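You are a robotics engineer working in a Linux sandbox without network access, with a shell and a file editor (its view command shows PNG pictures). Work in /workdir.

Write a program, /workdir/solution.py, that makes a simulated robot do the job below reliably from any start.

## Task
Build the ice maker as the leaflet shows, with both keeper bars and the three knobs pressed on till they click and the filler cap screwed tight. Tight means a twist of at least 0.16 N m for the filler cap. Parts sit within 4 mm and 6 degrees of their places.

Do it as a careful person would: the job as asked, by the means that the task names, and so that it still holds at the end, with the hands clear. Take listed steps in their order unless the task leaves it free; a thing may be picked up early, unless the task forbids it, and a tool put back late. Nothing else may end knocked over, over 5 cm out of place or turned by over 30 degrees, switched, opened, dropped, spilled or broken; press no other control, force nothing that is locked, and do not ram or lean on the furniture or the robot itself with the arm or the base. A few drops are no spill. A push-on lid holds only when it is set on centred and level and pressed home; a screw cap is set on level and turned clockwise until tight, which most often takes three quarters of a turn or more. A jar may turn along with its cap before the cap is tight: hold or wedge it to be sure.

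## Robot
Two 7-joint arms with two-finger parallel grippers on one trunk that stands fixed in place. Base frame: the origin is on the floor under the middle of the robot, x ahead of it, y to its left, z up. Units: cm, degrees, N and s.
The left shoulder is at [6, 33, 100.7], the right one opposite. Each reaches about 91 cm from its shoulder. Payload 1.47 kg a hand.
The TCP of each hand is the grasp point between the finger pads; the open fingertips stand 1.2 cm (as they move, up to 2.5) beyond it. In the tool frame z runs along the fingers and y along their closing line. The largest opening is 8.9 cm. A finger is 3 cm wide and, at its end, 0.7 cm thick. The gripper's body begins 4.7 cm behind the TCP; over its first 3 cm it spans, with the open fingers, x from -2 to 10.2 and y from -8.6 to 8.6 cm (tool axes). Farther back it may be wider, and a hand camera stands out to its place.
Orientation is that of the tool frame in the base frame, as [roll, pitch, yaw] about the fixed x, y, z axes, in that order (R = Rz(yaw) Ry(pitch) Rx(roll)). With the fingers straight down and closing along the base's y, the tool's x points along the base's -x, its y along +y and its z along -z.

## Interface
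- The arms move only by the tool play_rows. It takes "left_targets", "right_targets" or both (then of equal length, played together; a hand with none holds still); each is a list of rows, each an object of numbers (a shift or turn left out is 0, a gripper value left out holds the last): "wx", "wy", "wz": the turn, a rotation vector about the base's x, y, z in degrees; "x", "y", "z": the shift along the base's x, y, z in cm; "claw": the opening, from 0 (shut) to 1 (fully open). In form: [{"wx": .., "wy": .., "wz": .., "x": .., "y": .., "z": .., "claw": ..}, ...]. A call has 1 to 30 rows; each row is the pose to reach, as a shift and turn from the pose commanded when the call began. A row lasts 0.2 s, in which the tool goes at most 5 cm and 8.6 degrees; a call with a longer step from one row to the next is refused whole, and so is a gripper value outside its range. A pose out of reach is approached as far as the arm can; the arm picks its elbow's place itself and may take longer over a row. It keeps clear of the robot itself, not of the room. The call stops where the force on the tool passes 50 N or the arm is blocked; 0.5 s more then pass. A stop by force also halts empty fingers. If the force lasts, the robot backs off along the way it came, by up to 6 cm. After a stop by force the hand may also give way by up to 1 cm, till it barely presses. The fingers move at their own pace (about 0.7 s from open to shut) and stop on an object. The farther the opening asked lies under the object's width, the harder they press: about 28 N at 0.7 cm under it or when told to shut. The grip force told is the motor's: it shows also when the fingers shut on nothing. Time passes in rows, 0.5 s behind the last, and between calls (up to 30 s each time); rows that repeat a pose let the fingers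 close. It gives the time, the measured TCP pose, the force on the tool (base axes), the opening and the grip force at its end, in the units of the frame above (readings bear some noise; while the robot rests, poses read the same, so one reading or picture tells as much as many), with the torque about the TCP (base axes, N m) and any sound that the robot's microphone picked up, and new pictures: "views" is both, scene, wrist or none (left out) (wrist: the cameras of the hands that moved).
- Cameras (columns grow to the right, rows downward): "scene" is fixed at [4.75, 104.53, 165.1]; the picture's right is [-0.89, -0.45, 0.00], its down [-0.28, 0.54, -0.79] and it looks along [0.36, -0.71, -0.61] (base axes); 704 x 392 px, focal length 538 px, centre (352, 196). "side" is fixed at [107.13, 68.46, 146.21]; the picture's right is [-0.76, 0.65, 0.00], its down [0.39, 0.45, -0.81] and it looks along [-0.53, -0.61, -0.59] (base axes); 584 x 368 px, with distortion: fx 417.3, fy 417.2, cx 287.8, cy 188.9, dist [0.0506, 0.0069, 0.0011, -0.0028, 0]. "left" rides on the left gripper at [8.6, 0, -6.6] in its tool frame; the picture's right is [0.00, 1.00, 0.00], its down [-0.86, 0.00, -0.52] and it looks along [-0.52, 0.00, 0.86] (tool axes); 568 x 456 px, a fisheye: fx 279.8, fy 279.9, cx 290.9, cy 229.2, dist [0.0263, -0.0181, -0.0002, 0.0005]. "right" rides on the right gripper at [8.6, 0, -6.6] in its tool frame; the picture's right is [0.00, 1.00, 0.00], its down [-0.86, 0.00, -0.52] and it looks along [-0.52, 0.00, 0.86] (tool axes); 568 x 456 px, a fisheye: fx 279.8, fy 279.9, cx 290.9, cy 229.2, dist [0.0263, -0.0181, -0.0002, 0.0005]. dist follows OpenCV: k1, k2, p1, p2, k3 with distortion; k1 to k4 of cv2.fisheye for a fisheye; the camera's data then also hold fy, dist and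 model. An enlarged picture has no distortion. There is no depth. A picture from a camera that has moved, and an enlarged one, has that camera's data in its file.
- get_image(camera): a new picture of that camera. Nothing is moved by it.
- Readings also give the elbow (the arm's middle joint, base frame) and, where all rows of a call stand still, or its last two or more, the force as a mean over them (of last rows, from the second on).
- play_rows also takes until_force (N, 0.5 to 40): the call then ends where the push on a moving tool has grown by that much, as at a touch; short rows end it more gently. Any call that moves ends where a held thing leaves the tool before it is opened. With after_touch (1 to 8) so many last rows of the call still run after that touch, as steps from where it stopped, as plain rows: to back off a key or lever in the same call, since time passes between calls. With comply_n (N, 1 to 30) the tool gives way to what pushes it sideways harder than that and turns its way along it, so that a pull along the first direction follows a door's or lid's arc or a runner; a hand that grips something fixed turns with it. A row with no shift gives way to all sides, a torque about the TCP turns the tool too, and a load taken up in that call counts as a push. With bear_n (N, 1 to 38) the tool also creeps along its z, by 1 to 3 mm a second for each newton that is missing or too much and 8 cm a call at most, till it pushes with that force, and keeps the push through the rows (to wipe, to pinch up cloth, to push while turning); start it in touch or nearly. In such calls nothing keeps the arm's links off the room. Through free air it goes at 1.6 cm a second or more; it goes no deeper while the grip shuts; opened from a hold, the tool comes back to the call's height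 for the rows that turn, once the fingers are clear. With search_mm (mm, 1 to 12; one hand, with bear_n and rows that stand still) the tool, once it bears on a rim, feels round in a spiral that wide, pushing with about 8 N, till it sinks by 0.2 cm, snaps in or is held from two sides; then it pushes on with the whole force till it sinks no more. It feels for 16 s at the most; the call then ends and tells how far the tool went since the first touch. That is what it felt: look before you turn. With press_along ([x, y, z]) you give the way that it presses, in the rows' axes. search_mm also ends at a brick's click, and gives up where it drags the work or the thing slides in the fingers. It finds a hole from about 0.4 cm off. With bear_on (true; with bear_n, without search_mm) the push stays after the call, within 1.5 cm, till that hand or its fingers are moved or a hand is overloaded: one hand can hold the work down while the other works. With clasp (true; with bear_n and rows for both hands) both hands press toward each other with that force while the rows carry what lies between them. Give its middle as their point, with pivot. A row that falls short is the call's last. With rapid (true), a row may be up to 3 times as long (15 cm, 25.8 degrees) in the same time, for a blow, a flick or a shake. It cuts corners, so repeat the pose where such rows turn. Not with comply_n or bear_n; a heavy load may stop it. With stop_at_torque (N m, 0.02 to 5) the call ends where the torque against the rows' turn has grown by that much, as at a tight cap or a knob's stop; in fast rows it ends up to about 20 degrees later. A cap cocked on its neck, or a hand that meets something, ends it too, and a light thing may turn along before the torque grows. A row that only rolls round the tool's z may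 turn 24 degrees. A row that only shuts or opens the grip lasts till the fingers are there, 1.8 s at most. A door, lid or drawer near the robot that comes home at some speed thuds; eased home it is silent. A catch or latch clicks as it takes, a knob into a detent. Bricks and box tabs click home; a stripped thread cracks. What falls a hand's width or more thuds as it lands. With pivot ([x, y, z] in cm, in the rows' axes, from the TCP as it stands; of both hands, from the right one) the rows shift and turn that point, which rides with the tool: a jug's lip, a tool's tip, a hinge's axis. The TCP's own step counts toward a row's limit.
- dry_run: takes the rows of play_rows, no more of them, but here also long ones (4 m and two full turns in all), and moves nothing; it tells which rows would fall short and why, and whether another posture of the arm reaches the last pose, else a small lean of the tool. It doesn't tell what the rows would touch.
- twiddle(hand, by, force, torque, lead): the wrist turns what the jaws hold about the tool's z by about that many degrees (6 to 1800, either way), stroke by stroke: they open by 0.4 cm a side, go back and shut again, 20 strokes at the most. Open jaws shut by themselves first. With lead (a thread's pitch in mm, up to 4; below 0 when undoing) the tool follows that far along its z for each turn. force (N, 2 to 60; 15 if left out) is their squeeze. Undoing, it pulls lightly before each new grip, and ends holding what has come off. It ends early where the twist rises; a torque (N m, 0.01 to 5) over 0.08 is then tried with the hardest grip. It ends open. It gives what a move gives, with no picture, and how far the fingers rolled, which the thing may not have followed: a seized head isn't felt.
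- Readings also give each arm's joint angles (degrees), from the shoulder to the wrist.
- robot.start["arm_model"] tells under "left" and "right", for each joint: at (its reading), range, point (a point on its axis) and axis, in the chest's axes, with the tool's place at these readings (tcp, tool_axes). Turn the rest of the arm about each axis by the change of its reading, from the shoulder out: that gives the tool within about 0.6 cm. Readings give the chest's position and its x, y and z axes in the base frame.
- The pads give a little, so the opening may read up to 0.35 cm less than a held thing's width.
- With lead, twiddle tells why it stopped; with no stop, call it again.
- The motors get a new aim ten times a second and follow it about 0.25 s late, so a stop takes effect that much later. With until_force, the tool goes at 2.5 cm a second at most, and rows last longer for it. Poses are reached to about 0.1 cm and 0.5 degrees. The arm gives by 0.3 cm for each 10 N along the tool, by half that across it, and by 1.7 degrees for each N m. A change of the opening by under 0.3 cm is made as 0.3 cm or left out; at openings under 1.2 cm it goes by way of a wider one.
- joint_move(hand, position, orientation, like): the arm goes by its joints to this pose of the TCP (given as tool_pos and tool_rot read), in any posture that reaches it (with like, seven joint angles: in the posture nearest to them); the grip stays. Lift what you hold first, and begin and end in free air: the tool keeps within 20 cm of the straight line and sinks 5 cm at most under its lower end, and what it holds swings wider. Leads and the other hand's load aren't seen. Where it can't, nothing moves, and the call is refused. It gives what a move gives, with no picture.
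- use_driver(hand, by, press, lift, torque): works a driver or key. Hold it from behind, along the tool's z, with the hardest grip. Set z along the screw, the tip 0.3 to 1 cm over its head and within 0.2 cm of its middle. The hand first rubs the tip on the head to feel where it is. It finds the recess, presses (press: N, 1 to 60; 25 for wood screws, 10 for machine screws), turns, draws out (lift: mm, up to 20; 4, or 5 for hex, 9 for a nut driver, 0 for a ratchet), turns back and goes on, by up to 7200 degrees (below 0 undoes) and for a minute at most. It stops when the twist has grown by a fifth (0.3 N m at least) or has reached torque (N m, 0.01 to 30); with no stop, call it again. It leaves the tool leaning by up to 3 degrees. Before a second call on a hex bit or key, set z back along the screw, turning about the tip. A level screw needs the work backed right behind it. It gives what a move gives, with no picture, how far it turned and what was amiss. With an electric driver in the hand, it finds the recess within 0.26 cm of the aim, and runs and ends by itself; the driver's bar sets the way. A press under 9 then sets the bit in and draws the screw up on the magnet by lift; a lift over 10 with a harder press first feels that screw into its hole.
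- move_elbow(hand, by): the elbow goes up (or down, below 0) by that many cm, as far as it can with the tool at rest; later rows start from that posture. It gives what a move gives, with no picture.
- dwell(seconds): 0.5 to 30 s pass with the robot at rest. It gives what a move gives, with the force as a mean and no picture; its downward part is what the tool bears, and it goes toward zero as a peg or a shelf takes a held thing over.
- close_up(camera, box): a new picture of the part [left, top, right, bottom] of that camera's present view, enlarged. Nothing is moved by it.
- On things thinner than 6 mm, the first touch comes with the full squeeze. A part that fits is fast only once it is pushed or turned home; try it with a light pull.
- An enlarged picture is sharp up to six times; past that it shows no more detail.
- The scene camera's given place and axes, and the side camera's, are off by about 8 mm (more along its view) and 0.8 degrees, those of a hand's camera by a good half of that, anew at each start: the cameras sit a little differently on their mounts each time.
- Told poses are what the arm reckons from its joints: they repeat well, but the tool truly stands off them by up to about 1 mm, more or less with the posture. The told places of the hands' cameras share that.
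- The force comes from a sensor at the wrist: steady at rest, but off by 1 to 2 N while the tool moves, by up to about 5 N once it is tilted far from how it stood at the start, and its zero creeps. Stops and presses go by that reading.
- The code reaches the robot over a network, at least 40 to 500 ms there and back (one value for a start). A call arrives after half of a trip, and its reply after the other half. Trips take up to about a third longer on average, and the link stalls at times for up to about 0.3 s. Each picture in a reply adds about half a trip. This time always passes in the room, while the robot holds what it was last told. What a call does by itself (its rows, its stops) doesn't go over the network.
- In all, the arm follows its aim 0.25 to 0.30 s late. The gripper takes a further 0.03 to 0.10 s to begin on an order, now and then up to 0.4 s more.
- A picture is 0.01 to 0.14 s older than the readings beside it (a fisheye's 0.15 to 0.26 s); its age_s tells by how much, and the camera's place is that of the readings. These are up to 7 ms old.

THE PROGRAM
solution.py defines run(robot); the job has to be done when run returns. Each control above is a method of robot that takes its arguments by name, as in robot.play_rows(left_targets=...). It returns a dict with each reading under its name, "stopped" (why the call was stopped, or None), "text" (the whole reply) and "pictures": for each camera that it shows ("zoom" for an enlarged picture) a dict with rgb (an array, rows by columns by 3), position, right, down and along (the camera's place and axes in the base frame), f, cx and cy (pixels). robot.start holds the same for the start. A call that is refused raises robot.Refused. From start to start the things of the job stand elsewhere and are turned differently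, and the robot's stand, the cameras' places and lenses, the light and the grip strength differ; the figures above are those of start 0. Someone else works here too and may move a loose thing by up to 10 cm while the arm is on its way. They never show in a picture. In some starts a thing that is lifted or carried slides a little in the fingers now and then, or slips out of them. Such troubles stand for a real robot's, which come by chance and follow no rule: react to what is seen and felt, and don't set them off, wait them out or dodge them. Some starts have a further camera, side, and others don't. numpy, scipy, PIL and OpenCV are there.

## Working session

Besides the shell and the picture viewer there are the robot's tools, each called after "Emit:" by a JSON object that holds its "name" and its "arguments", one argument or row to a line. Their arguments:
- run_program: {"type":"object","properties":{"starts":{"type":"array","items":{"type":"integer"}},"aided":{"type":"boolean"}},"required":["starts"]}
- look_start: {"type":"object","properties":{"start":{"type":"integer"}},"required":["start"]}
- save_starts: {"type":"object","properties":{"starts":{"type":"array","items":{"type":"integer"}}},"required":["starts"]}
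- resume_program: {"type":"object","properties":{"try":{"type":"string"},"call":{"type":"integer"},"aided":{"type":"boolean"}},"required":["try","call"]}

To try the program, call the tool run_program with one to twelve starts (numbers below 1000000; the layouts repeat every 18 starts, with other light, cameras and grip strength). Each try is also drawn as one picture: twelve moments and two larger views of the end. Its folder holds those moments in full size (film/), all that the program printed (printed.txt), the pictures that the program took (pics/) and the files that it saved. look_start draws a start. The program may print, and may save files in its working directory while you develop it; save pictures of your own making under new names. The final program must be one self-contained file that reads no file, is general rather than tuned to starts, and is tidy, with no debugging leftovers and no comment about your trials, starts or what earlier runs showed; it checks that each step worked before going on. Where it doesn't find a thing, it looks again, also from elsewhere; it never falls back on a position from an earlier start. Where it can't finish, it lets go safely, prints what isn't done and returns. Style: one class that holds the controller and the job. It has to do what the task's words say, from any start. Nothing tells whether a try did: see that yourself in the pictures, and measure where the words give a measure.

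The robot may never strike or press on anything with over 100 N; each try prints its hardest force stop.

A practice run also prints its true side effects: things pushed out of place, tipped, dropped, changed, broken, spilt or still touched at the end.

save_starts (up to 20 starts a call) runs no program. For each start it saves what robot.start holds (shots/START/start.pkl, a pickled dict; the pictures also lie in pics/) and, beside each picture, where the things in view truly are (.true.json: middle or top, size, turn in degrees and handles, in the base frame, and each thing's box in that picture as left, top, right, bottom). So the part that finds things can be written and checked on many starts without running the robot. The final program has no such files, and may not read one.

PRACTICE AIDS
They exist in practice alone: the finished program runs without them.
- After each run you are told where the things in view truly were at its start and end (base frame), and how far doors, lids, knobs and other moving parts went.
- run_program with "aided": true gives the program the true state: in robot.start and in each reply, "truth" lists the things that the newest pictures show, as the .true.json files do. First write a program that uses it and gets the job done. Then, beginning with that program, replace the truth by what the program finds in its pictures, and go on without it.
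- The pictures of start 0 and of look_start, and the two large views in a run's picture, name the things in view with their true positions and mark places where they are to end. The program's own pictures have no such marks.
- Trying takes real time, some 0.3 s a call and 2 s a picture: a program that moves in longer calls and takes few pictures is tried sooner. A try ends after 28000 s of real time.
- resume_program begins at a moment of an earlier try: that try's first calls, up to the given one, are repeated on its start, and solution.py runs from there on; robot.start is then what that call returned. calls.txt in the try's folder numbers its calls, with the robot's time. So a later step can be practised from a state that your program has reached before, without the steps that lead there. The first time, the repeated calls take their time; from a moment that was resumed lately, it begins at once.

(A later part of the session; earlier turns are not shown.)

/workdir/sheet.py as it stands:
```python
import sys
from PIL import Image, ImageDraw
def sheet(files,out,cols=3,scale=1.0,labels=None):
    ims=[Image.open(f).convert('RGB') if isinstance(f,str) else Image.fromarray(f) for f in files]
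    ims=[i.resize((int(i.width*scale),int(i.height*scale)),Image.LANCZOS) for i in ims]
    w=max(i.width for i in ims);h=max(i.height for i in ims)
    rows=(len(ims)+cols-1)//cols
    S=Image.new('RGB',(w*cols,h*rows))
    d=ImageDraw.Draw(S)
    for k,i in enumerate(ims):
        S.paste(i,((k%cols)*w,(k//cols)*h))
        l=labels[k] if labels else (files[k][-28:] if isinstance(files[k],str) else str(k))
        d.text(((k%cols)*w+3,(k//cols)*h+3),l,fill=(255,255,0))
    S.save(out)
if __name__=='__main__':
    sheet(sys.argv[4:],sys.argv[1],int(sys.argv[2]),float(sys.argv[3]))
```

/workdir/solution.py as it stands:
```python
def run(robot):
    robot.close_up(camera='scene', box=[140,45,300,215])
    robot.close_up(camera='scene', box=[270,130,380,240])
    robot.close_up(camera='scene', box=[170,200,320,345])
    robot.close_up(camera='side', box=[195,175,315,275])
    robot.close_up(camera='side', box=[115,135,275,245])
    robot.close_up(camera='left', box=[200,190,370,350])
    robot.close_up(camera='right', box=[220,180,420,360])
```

```bash
cd /workdir; ls -R runs/002_start0; cat runs/002_start0/calls.txt; cat runs/002_start0/pics/*zoom*.json | head -c 2000; python3 -c "
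from PIL import Image;import glob
for f in sorted(glob.glob('runs/002_start0/pics/*.png')): print(f,Image.open(f).size)"
```

```text
runs/002_start0:
calls.txt
film
film.png
pics
printed.txt
solution.py

runs/002_start0/film:
00_0s.png
01_0s.png
02_0s.png
03_0s.png
04_0s.png
05_0s.png
06_2s.png
07_2s.png
08_2s.png
09_2s.png
10_2s.png
11_2s.png

runs/002_start0/pics:
000_left.json
000_left.png
000_right.json
000_right.png
000_scene.json
000_scene.png
000_side.json
000_side.png
001_zoom.json
001_zoom.png
002_zoom.json
002_zoom.png
003_zoom.json
003_zoom.png
004_zoom.json
004_zoom.png
005_zoom.json
005_zoom.png
006_zoom.json
006_zoom.png
007_zoom.json
007_zoom.png
1 0.1 s close_up
2 0.5 s close_up
3 0.8 s close_up
4 1.1 s close_up
5 1.4 s close_up
6 1.7 s close_up
7 2.0 s close_up
{"position": [4.75, 104.53, 165.1], "right": [-0.8911, -0.4538, 0.0], "down": [-0.2758, 0.5415, -0.7942], "along": [0.3604, -0.7077, -0.6077], "f": 1241.7, "cx": 656.4, "cy": 348.2, "age_s": 0.057}{"position": [4.75, 104.53, 165.1], "right": [-0.8911, -0.4538, 0.0], "down": [-0.2758, 0.5415, -0.7942], "along": [0.3604, -0.7077, -0.6077], "f": 1919.0, "cx": 448.2, "cy": 235.2, "age_s": 0.11}{"position": [4.75, 104.53, 165.1], "right": [-0.8911, -0.4538, 0.0], "down": [-0.2758, 0.5415, -0.7942], "along": [0.3604, -0.7077, -0.6077], "f": 1455.8, "cx": 641.3, "cy": -10.8, "age_s": 0.085}{"position": [107.13, 68.46, 146.21], "right": [-0.7585, 0.6517, 0.0], "down": [0.3855, 0.4486, -0.8063], "along": [-0.5255, -0.6116, -0.5915], "f": 1556.3, "cx": 413.5, "cy": 51.6, "age_s": 0.058}{"position": [107.13, 68.46, 146.21], "right": [-0.7585, 0.6517, 0.0], "down": [0.3855, 0.4486, -0.8063], "along": [-0.5255, -0.6116, -0.5915], "f": 1413.8, "cx": 602.7, "cy": 182.4, "age_s": 0.111}{"position": [30.0, 6.24,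 119.3], "right": [-0.0019, 1.0, 0.0009], "down": [0.8564, 0.0012, 0.5164], "along": [0.5164, 0.0017, -0.8564], "f": 851.7, "cx": 304.9, "cy": 143.3, "age_s": 0.217}{"position": [27.1, -29.61, 116.03], "right": [-0.0055, 1.0, 0.0019], "down": [0.8582, 0.0038, 0.5133], "along": [0.5133, 0.0044, -0.8582], "f": 697.5, "cx": 193.9, "cy": 161.0, "age_s": 0.199}runs/002_start0/pics/000_left.png (568, 456)
runs/002_start0/pics/000_right.png (568, 456)
runs/002_start0/pics/000_scene.png (704, 392)
runs/002_start0/pics/000_side.png (584, 368)
runs/002_start0/pics/001_zoom.png (704, 392)
runs/002_start0/pics/002_zoom.png (704, 392)
runs/002_start0/pics/003_zoom.png (704, 392)
runs/002_start0/pics/004_zoom.png (584, 372)
runs/002_start0/pics/005_zoom.png (584, 372)
runs/002_start0/pics/006_zoom.png (568, 568)
runs/002_start0/pics/007_zoom.png (568, 568)
```

View /workdir/runs/002_start0/film.png

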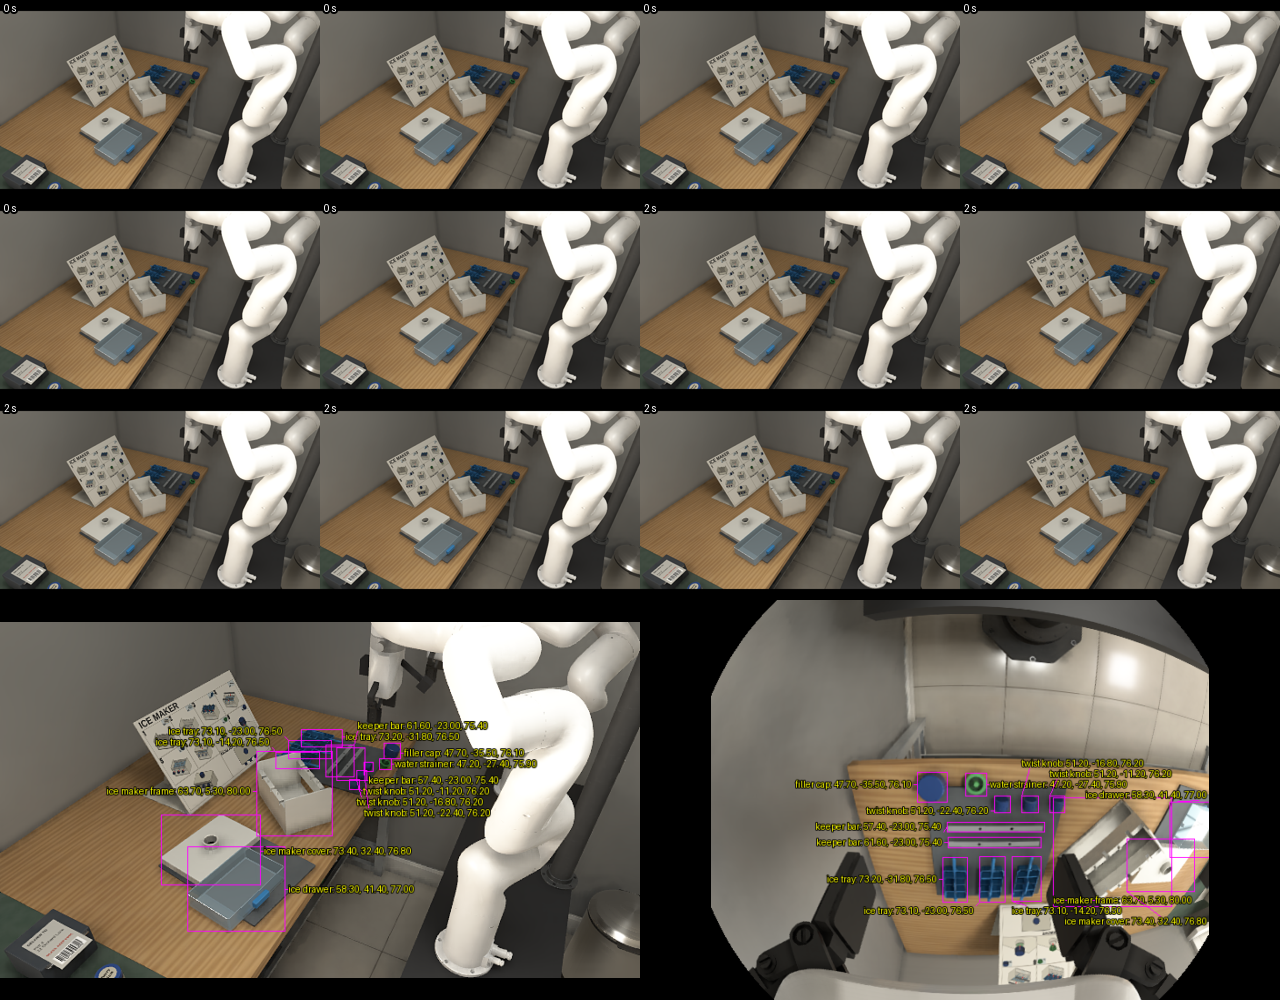

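```bash
cd /workdir; cat > lib0.py <<'E'
import numpy as np, cv2, pickle
from scipy.spatial.transform import Rotation as Rot
def Rz(a): return Rot.from_euler('z',a,degrees=True).as_matrix()
def Ry(a): return Rot.from_euler('y',a,degrees=True).as_matrix()
def Rx(a): return Rot.from_euler('x',a,degrees=True).as_matrix()
DOWN=np.diag([-1.,1,-1])
class Dev:
    def __init__(s,robot):
        s.r=robot; s.last=robot.start
    def pose(s,h):
        return np.array(s.last[h+'_tool_pos']),Rot.from_euler('xyz',s.last[h+'_tool_rot'],degrees=True).as_matrix()
    def move(s,h,p=None,R=None,claw=None,step=4.0,astep=7.5,hold=0,verbose=False,**kw):
        p0,R0=s.pose(h)
        p=p0 if p is None else np.array(p,float); R=R0 if R is None else R
        w=Rot.from_matrix(R@R0.T).as_rotvec(degrees=True); d=p-p0
        n=int(max(1,np.ceil(np.linalg.norm(d)/step),np.ceil(np.linalg.norm(w)/astep)))
        n=min(n,30-hold)
        rows=[]
        for i in list(range(1,n+1))+[n]*hold:
            f=i/n
            r=dict(x=d[0]*f,y=d[1]*f,z=d[2]*f,wx=w[0]*f,wy=w[1]*f,wz=w[2]*f)
            if claw is not None: r['claw']=claw
            rows.append({k:float(v) for k,v in r.items()})
        s.last=s.r.play_rows(**{h+'_targets':rows},**kw)
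        if verbose: print(s.last['text'])
        else: print(h,np.round(p,2),'->',s.last[h+'_tool_pos'],s.last[h+'_tool_rot'],'F',s.last[h+'_contact_force'],'T',s.last[h+'_torque'],'w',s.last[h+'_gripper_width'],s.last[h+'_grasp_force'],s.last['stopped'],s.last[h+'_joint angles'])
        return s.last
    def px(s,pic,P):
        d=np.array(P,float)-pic['position']
        x,y,z=d@pic['right'],d@pic['down'],d@pic['along']
        if pic.get('model')=='fisheye':
            r=np.hypot(x,y); th=np.arctan2(r,z); k=pic['dist']
            td=th*(1+k[0]*th**2+k[1]*th**4+k[2]*th**6+k[3]*th**8)
            return pic['cx']+pic['f']*td*x/r,pic['cy']+pic['fy']*td*y/r
        return pic['cx']+pic['f']*x/z,pic['cy']+pic['f']*y/z
    def zoom(s,cam,pic,P,half):
        u,v=s.px(pic,P)
        return s.r.close_up(camera=cam,box=[int(max(0,u-half)),int(max(0,v-half)),int(min(568,u+half)),int(min(456,v+half))])
E
cat > e1.py <<'E'
def run(robot):
    d=Dev(robot)
    d.move('left',[62,15,106],Ry(-15)@DOWN,verbose=True,views='wrist')
    pic=d.last['pictures']['left']
    for y in (26,19,12,5):
        for (x,z) in ((88,94),(83,87),(78,79)):
            d.zoom('left',pic,[x,y,z],55)
E
cat lib0.py e1.py > solution.py
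```

```text
(no output)
```

Emit:
{"name": "run_program", "arguments": {
  "starts": [1],
  "aided": true
}}

```text
start 1: the program ran to its end; ended at 6 s after 13 calls; force stops 0; side effects: none; picture: runs/003_start1/film.png
truly, at the start (base frame, cm): ice maker frame middle [51.2, 10.7, 80.0], turned -25.0 degrees; ice drawer middle [41.3, 43.6, 77.0], turned 98.0 degrees; ice tray middle [58.1, -9.2, 76.5], turned -90.0 degrees; ice tray middle [58.1, -18.0, 76.5], turned -90.0 degrees; ice tray middle [58.2, -26.8, 76.5], turned -90.0 degrees; ice maker cover middle [59.6, 35.6, 76.8], turned -95.0 degrees; water strainer middle [36.5, -23.0, 76.3], turned -90.0 degrees; keeper bar middle [46.6, -18.0, 75.4], turned -90.0 degrees; keeper bar middle [42.4, -18.0, 75.4], turned -90.0 degrees; twist knob middle [36.2, -6.2, 76.2], turned -90.0 degrees; twist knob middle [36.2, -11.8, 76.2], turned -90.0 degrees; twist knob middle [36.2, -17.4, 76.2], turned -90.0 degrees; filler cap middle [35.0, -29.8, 76.3], turned -170.0 degrees; ice maker parts board middle [50.0, -18.0, 74.5], turned -90.0 degrees; ice maker leaflet middle [83.5, 14.9, 87.3], turned -95.0 degrees; ice maker top board middle [50.7, 36.4, 74.4], turned -95.0 degrees
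truly, at the end (base frame, cm): ice maker frame middle [51.2, 10.7, 80.0], turned -25.0 degrees; ice drawer middle [41.3, 43.6, 77.0], turned 98.0 degrees; ice tray middle [58.1, -9.2, 76.5], turned -90.0 degrees; ice tray middle [58.1, -18.0, 76.5], turned -90.0 degrees; ice tray middle [58.2, -26.8, 76.5], turned -90.0 degrees; ice maker cover middle [59.6, 35.6, 76.8], turned -95.0 degrees; water strainer middle [36.5, -23.0, 76.3], turned -90.0 degrees; keeper bar middle [46.6, -18.0, 75.4], turned -90.0 degrees; keeper bar middle [42.4, -18.0, 75.4], turned -90.0 degrees; twist knob middle [36.2, -6.2, 76.2], turned -90.0 degrees; twist knob middle [36.2, -11.8, 76.2], turned -90.0 degrees; twist knob middle [36.2, -17.4, 76.2], turned -90.0 degrees; filler cap middle [35.0, -29.8, 76.3], turned -170.0 degrees; ice maker leaflet middle [83.5, 14.9, 87.3], turned -95.0 degrees; ice maker parts board middle [50.0, -18.0, 74.5], turned -90.0 degrees; ice maker top board middle [50.7, 36.4, 74.4], turned -95.0 degrees
t: 1.5
left_tool_pos: [62.04, 14.95, 106.06]
left_tool_rot: [-179.8, 15.0, 180.0]
left_contact_force: [0.0, -0.1, 0.1]
left_torque: [0.0, 0.0, -0.01]
left_gripper_width: 8.88
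left_grasp_force: 0.1
left_joint angles: [8.3, 10.4, 12.5, 93.4, -8.1, 62.5, -156.9]
left_elbow: [16.08, 30.4, 128.6]
right_tool_pos: [50.01, -34.64, 109.37]
right_tool_rot: [-179.9, 0.1, -179.9]
right_contact_force: [0.1, 0.0, 0.0]
right_torque: [0.0, 0.02, -0.01]
right_gripper_width: 8.88
right_grasp_force: 0.1
right_joint angles: [-88.2, -29.3, 66.8, 102.8, 26.6, 89.6, 155.4]
right_elbow: [10.4, -20.3, 127.29]
left joints allow a turn about the tool's z of: [20.0, -330.0]
chest position: [0.01, 0.0, 100.7]
chest axes: [[1.0, 0.0, 0.0], [0.0, 1.0, 0.0], [0.0, 0.0, 1.0]]
```

```bash
cd /workdir; python3 - <<'E'
import cv2,json,numpy as np,glob
# rectify onto leaflet plane
D='runs/003_start1/pics/'
from sheet import sheet
fs=sorted(glob.glob(D+'*zoom.png'))
ims=[cv2.imread(f)[::-1,::-1,::-1].copy() for f in fs]
order=[0,3,6,9,1,4,7,10,2,5,8,11]
sheet([ims[i] for i in order],'v/leaf.png',4,0.85)
E
```

```text
(no output)
```

View /workdir/v/leaf.png

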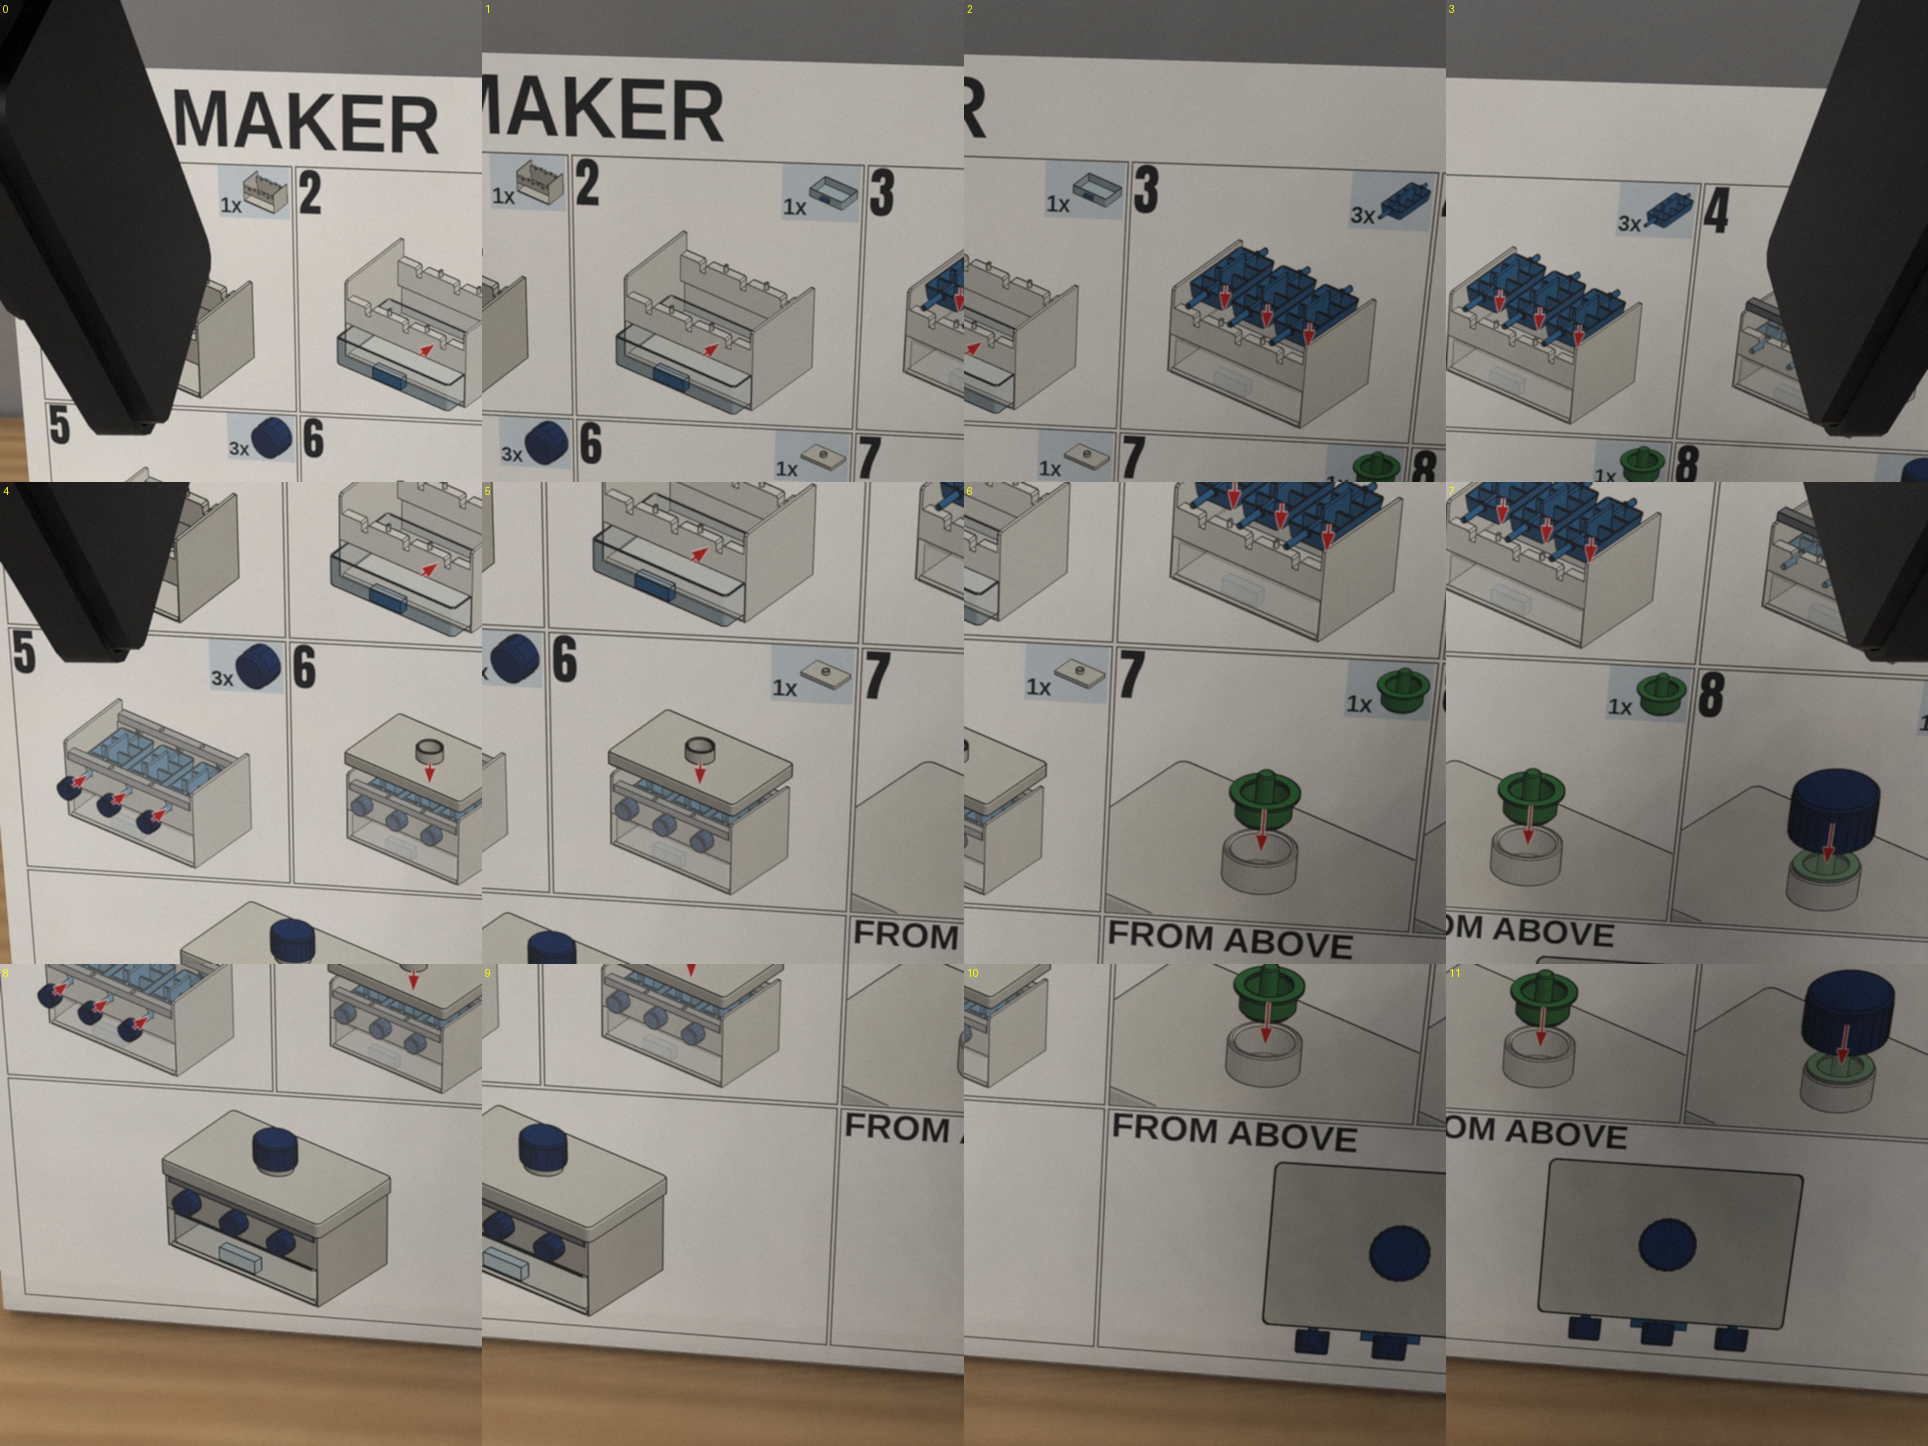

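```bash
cd /workdir; cat > e2.py <<'E'
def lookat(P,dist,az,el,roll=0):
    # camera looks at P from azimuth az (direction of view), elevation el below horizontal
    al=np.array([np.cos(np.radians(az))*np.cos(np.radians(el)),np.sin(np.radians(az))*np.cos(np.radians(el)),-np.sin(np.radians(el))])
    R=Rz(az)@Ry(el-59)@DOWN
    c=np.array(P)-al*dist
    return c-R@np.array([8.6,0,-6.6]),R
def run(robot):
    d=Dev(robot)
    d.move('left',[62,27,106],Ry(-15)@DOWN,views='wrist')
    d.zoom('left',d.last['pictures']['left'],[86,30,92],40)
    d.move('left',[62,2,106],Ry(-15)@DOWN,views='wrist')
    d.zoom('left',d.last['pictures']['left'],[85,0,92],40)
    F=[51.2,10.7,82]
    for az,el,dist in ((0,90,30),(-25,60,30),(-60,50,30),(-115,45,30),(-115,85,28),(-160,70,30)):
        p,R=lookat(F,dist,az,el)
        d.move('left',p,R,views='wrist')
        d.zoom('left',d.last['pictures']['left'],F,130)
    d.move('left',[50,30,105],Rz(-90)@DOWN)
    for F,L in (([41.3,43.6,77],((-90,85,28),(-150,60,28))),([59.6,35.6,77],((-90,85,28),(-40,55,28)))):
      for az,el,dist in L:
        p,R=lookat(F,dist,az,el)
        d.move('left',p,R,views='wrist')
        d.zoom('left',d.last['pictures']['left'],F,130)
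    for F,h,L in (([58.1,-18,77],120,((0,88,20),(0,50,22),(60,45,22))),([44.5,-18,76],130,((0,88,22),(40,50,22))),([36.2,-11.8,76],110,((0,88,18),(20,45,20))),([36,-26,76],100,((0,88,18),(20,45,20),(100,50,20),(150,55,22))),([36.2,-11.8,76],110,((150,55,22),))):
      for az,el,dist in L:
        p,R=lookat(F,dist,az,el)
        d.move('right',p,R,views='wrist')
        d.zoom('right',d.last['pictures']['right'],F,h)
E
cat lib0.py e2.py > solution.py
```

```text
(no output)
```

Emit:
{"name": "run_program", "arguments": {
  "starts": [1],
  "aided": true
}}

```text
start 1: the program ran to its end; ended at 60 s after 49 calls; force stops 0; side effects: none; picture: runs/004_start1/film.png
truly, at the start (base frame, cm): ice maker frame middle [51.2, 10.7, 80.0], turned -25.0 degrees; ice drawer middle [41.3, 43.6, 77.0], turned 98.0 degrees; ice tray middle [58.1, -9.2, 76.5], turned -90.0 degrees; ice tray middle [58.1, -18.0, 76.5], turned -90.0 degrees; ice tray middle [58.2, -26.8, 76.5], turned -90.0 degrees; ice maker cover middle [59.6, 35.6, 76.8], turned -95.0 degrees; water strainer middle [36.5, -23.0, 76.3], turned -90.0 degrees; keeper bar middle [46.6, -18.0, 75.4], turned -90.0 degrees; keeper bar middle [42.4, -18.0, 75.4], turned -90.0 degrees; twist knob middle [36.2, -6.2, 76.2], turned -90.0 degrees; twist knob middle [36.2, -11.8, 76.2], turned -90.0 degrees; twist knob middle [36.2, -17.4, 76.2], turned -90.0 degrees; filler cap middle [35.0, -29.8, 76.3], turned -170.0 degrees; ice maker parts board middle [50.0, -18.0, 74.5], turned -90.0 degrees; ice maker leaflet middle [83.5, 14.9, 87.3], turned -95.0 degrees; ice maker top board middle [50.7, 36.4, 74.4], turned -95.0 degrees
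truly, at the end (base frame, cm): ice maker frame middle [51.2, 10.7, 80.0], turned -25.0 degrees; ice drawer middle [41.3, 43.6, 77.0], turned 98.0 degrees; ice tray middle [58.1, -9.2, 76.5], turned -90.0 degrees; ice tray middle [58.1, -18.0, 76.5], turned -90.0 degrees; ice tray middle [58.2, -26.8, 76.5], turned -90.0 degrees; ice maker cover middle [59.6, 35.6, 76.8], turned -95.0 degrees; water strainer middle [36.5, -23.0, 76.3], turned -90.0 degrees; keeper bar middle [46.6, -18.0, 75.4], turned -90.0 degrees; keeper bar middle [42.4, -18.0, 75.4], turned -90.0 degrees; twist knob middle [36.2, -6.2, 76.2], turned -90.0 degrees; twist knob middle [36.2, -11.8, 76.2], turned -90.0 degrees; twist knob middle [36.2, -17.4, 76.2], turned -90.0 degrees; filler cap middle [35.0, -29.8, 76.3], turned -170.0 degrees; ice maker parts board middle [50.0, -18.0, 74.5], turned -90.0 degrees; ice maker top board middle [50.7, 36.4, 74.4], turned -95.0 degrees; ice maker leaflet middle [83.5, 14.9, 87.3], turned -95.0 degrees
[47.69, 19.57, 99.59] [-179.6, 8.9, 111.0] F [-0.1, -0.1, 0.1] T [0.01, -0.01, 0.01] w 8.88 0.0 None [-32.4, 111.8, 144.6, 117.1, -89.1, 138.5, -175.4]
left [54.22 40.11 93.95] -> [48.74, 23.1, 98.49] [-179.2, 8.0, 116.3] F [-0.1, 0.0, 0.0] T [0.0, 0.0, 0.0] w 8.88 0.1 None [-39.7, 111.3, 141.4, 117.6, -88.3, 136.3, -175.2]
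right [ 61.72 -18.    87.05] -> [61.69, -18.07, 87.12] [179.9, -29.0, -179.9] F [-0.5, 0.4, 0.0] T [-0.06, -0.05, 0.03] w 8.88 0.0 None [-147.3, -70.1, 114.9, 41.3, 56.3, 118.6, 175.3]
right [ 53.49 -18.    88.68] -> [53.52, -17.99, 88.68] [-179.9, 9.0, 179.7] F [0.1, 0.4, -0.1] T [-0.06, 0.01, 0.0] w 8.88 0.1 None [-84.3, -60.0, 86.2, 121.2, 65.8, 69.6, 155.7]
right [ 55.29 -22.86  88.23] -> [55.34, -22.84, 88.15] [-180.0, 14.0, -119.7] F [0.1, 0.2, 0.0] T [-0.04, 0.02, 0.0] w 8.88 0.1 None [-97.6, -43.5, 93.8, 121.0, 64.3, 66.0, 85.6]
right [ 48.05 -18.    88.04] -> [48.02, -17.96, 88.04] [-179.9, -29.0, 179.9] F [-0.2, 0.1, -0.1] T [-0.03, -0.01, 0.01] w 8.88 0.0 None [-108.5, -58.7, 98.5, 95.6, 49.6, 107.3, 160.5]
right [ 40.96 -20.97  87.68] -> [40.96, -21.04, 87.72] [180.0, 8.9, -140.0] F [0.3, 0.4, -0.1] T [-0.05, 0.03, -0.01] w 8.88 0.0 None [-59.3, -56.5, 70.7, 147.1, 64.8, 68.4, 110.4]
right [ 39.89 -11.8   84.05] -> [39.9, -11.66, 84.07] [-179.8, -29.0, -180.0] F [-0.6, -0.2, -0.3] T [0.01, -0.04, -0.01] w 8.88 0.1 None [-89.4, -57.5, 97.3, 111.7, 54.0, 100.7, 165.9]
right [ 32.25 -13.24  85.82] -> [32.25, -13.41, 85.76] [179.8, 14.1, -160.2] F [0.4, 0.1, -0.1] T [-0.02, 0.05, -0.01] w 8.88 0.1 None [-29.5, -73.8, 71.5, 159.6, 74.9, 69.1, 148.2]
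right [ 39.69 -26.    84.05] -> [39.64, -25.87, 84.02] [179.9, -29.0, -179.7] F [-0.2, 0.5, 0.0] T [-0.08, -0.02, 0.02] w 8.88 0.0 None [-97.1, -53.2, 94.4, 122.5, 44.4, 93.1, 150.3]
right [ 32.05 -27.44  85.82] -> [32.82, -27.34, 85.65] [179.1, 9.8, -162.0] F [0.0, 0.3, -0.3] T [-0.02, 0.0, -0.02] w 8.88 0.1 None [-44.5, -67.3, 59.9, 166.9, 64.8, 69.0, 126.4]
right [ 36.58 -29.28  86.15] -> [36.66, -29.3, 86.22] [179.8, 9.0, -80.2] F [0.1, 0.4, -0.1] T [-0.07, 0.0, 0.0] w 8.88 0.1 None [-55.1, -36.4, 56.1, 153.7, 45.0, 60.9, 47.6]
right [ 39.1  -27.79  88.04] -> [39.09, -27.67, 88.05] [-179.7, 4.0, -29.8] F [-0.2, 0.6, -0.2] T [-0.07, -0.04, -0.01] w 8.88 0.2 None [-50.2, -29.5, 56.0, 147.2, 31.6, 58.3, 12.4]
right [ 39.3  -13.59  88.04] -> [39.2, -13.69, 88.0] [179.9, 4.0, -30.2] F [-0.3, 0.3, -0.1] T [-0.05, -0.05, 0.0] w 8.88 0.1 None [-48.4, -27.9, 73.5, 138.2, 35.5, 58.6, 31.5]
```

```bash
cd /workdir; head -15 runs/004_start1/printed.txt; python3 sheet.py v/a.png 3 1 $(ls runs/004_start1/pics/*zoom.png | head -6)
```

```text
left [ 62.  27. 106.] -> [62.04, 26.97, 106.04] [179.9, 15.1, 180.0] F [0.1, 0.1, -0.1] T [-0.02, 0.01, -0.01] w 8.88 0.1 None [0.9, 4.6, 6.2, 100.7, -2.8, 59.8, -171.9]
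left [ 62.   2. 106.] -> [61.98, 2.04, 106.0] [179.9, 15.0, 180.0] F [0.0, 0.4, 0.2] T [-0.04, 0.01, -0.01] w 8.88 0.0 None [20.0, 23.1, 15.5, 76.1, -15.3, 69.5, -142.4]
left [ 55.17  10.7  101.91] -> [55.14, 10.72, 101.97] [-179.8, -30.9, -179.8] F [0.0, 0.1, 0.2] T [-0.01, -0.03, 0.02] w 8.88 0.1 None [12.7, 49.9, 17.8, 35.8, 0.7, 123.5, -151.8]
left [ 45.29  13.45 101.23] -> [45.35, 13.39, 101.13] [179.7, -1.1, 154.7] F [0.0, 0.2, 0.1] T [-0.04, 0.0, 0.01] w 8.88 0.1 None [-59.6, 43.7, 108.6, 113.4, -40.7, 86.2, -145.8]
left [46.32 19.15 99.81] -> [46.33, 19.25, 99.86] [-179.6, 9.2, 120.2] F [-0.2, 0.1, -0.2] T [-0.02, -0.01, 0.0] w 8.88 0.0 None [-66.2, 72.6, 118.1, 123.0, -59.9, 93.2, -175.4]
left [55.96 20.92 98.89] -> [47.84, 19.44, 99.66] [-179.6, 9.9, 111.3] F [0.4, 0.3, -0.4] T [-0.06, 0.06, -0.01] w 8.88 0.2 None [-38.1, 108.2, 139.5, 117.5, -85.3, 131.8, -175.7]
left [ 50.19   8.53 100.19] -> [47.79, 19.28, 99.65] [-179.7, 9.6, 111.3] F [-0.2, -0.2, 0.0] T [0.01, -0.03, 0.0] w 8.88 0.1 None [-34.6, 110.5, 142.5, 117.4, -87.9, 135.6, -175.2]
left [ 54.09  11.75 102.07] -> [47.81, 19.33, 99.68] [-179.8, 9.6, 111.3] F [-0.1, 0.0, 0.1] T [0.0, -0.01, 0.01] w 8.88 0.0 None [-34.6, 110.4, 142.5, 117.3, -87.8, 135.6, -175.3]
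left [ 50.  30. 105.] -> [47.81, 19.33, 99.68] [-179.8, 9.6, 111.3] F [-0.3, -0.1, 0.0] T [0.0, -0.03, 0.01] w 8.88 0.0 None [-34.6, 110.4, 142.5, 117.3, -87.8, 135.6, -175.3]
left [41.3  41.2  95.19] -> [47.68, 19.55, 99.58] [-179.6, 9.0, 110.9] F [-0.2, 0.0, 0.0] T [0.01, -0.01, 0.01] w 8.88 0.1 None [-32.4, 111.8, 144.6, 117.1, -89.1, 138.5, -175.4]
left [46.08 46.36 94.5 ] -> [47.69, 19.56, 99.59] [-179.7, 8.9, 111.0] F [-0.2, -0.1, 0.1] T [0.02, -0.01, 0.01] w 8.88 0.0 None [-32.4, 111.8, 144.6, 117.1, -89.1, 138.5, -175.4]
left [59.6  33.2  95.19] -> [47.69, 19.57, 99.59] [-179.6, 8.9, 111.0] F [-0.1, -0.1, 0.1] T [0.01, -0.01, 0.01] w 8.88 0.0 None [-32.4, 111.8, 144.6, 117.1, -89.1, 138.5, -175.4]
left [54.22 40.11 93.95] -> [48.74, 23.1, 98.49] [-179.2, 8.0, 116.3] F [-0.1, 0.0, 0.0] T [0.0, 0.0, 0.0] w 8.88 0.1 None [-39.7, 111.3, 141.4, 117.6, -88.3, 136.3, -175.2]
right [ 61.72 -18.    87.05] -> [61.69, -18.07, 87.12] [179.9, -29.0, -179.9] F [-0.5, 0.4, 0.0] T [-0.06, -0.05, 0.03] w 8.88 0.0 None [-147.3, -70.1, 114.9, 41.3, 56.3, 118.6, 175.3]
right [ 53.49 -18.    88.68] -> [53.52, -17.99, 88.68] [-179.9, 9.0, 179.7] F [0.1, 0.4, -0.1] T [-0.06, 0.01, 0.0] w 8.88 0.1 None [-84.3, -60.0, 86.2, 121.2, 65.8, 69.6, 155.7]
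```

View /workdir/v/a.png

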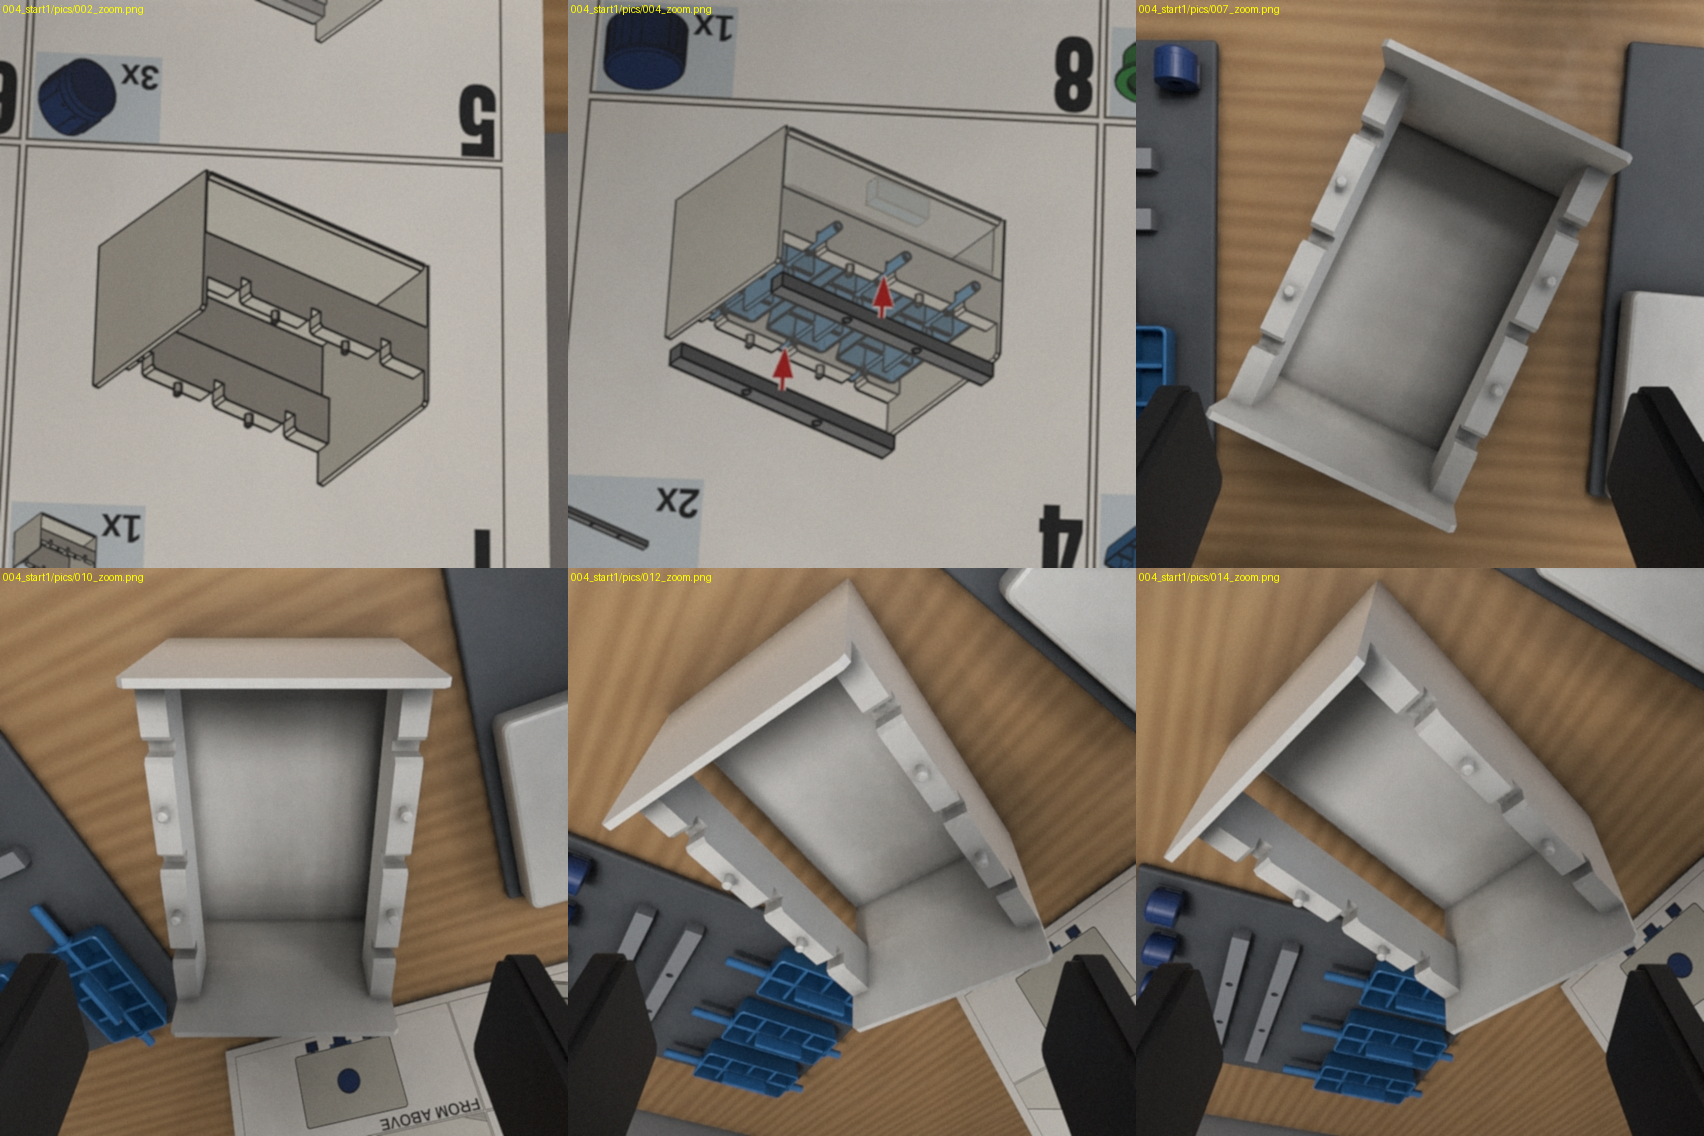

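```bash
cd /workdir; python3 sheet.py v/b.png 4 0.85 $(ls runs/004_start1/pics/*zoom.png | tail -12)
```

```text
(no output)
```

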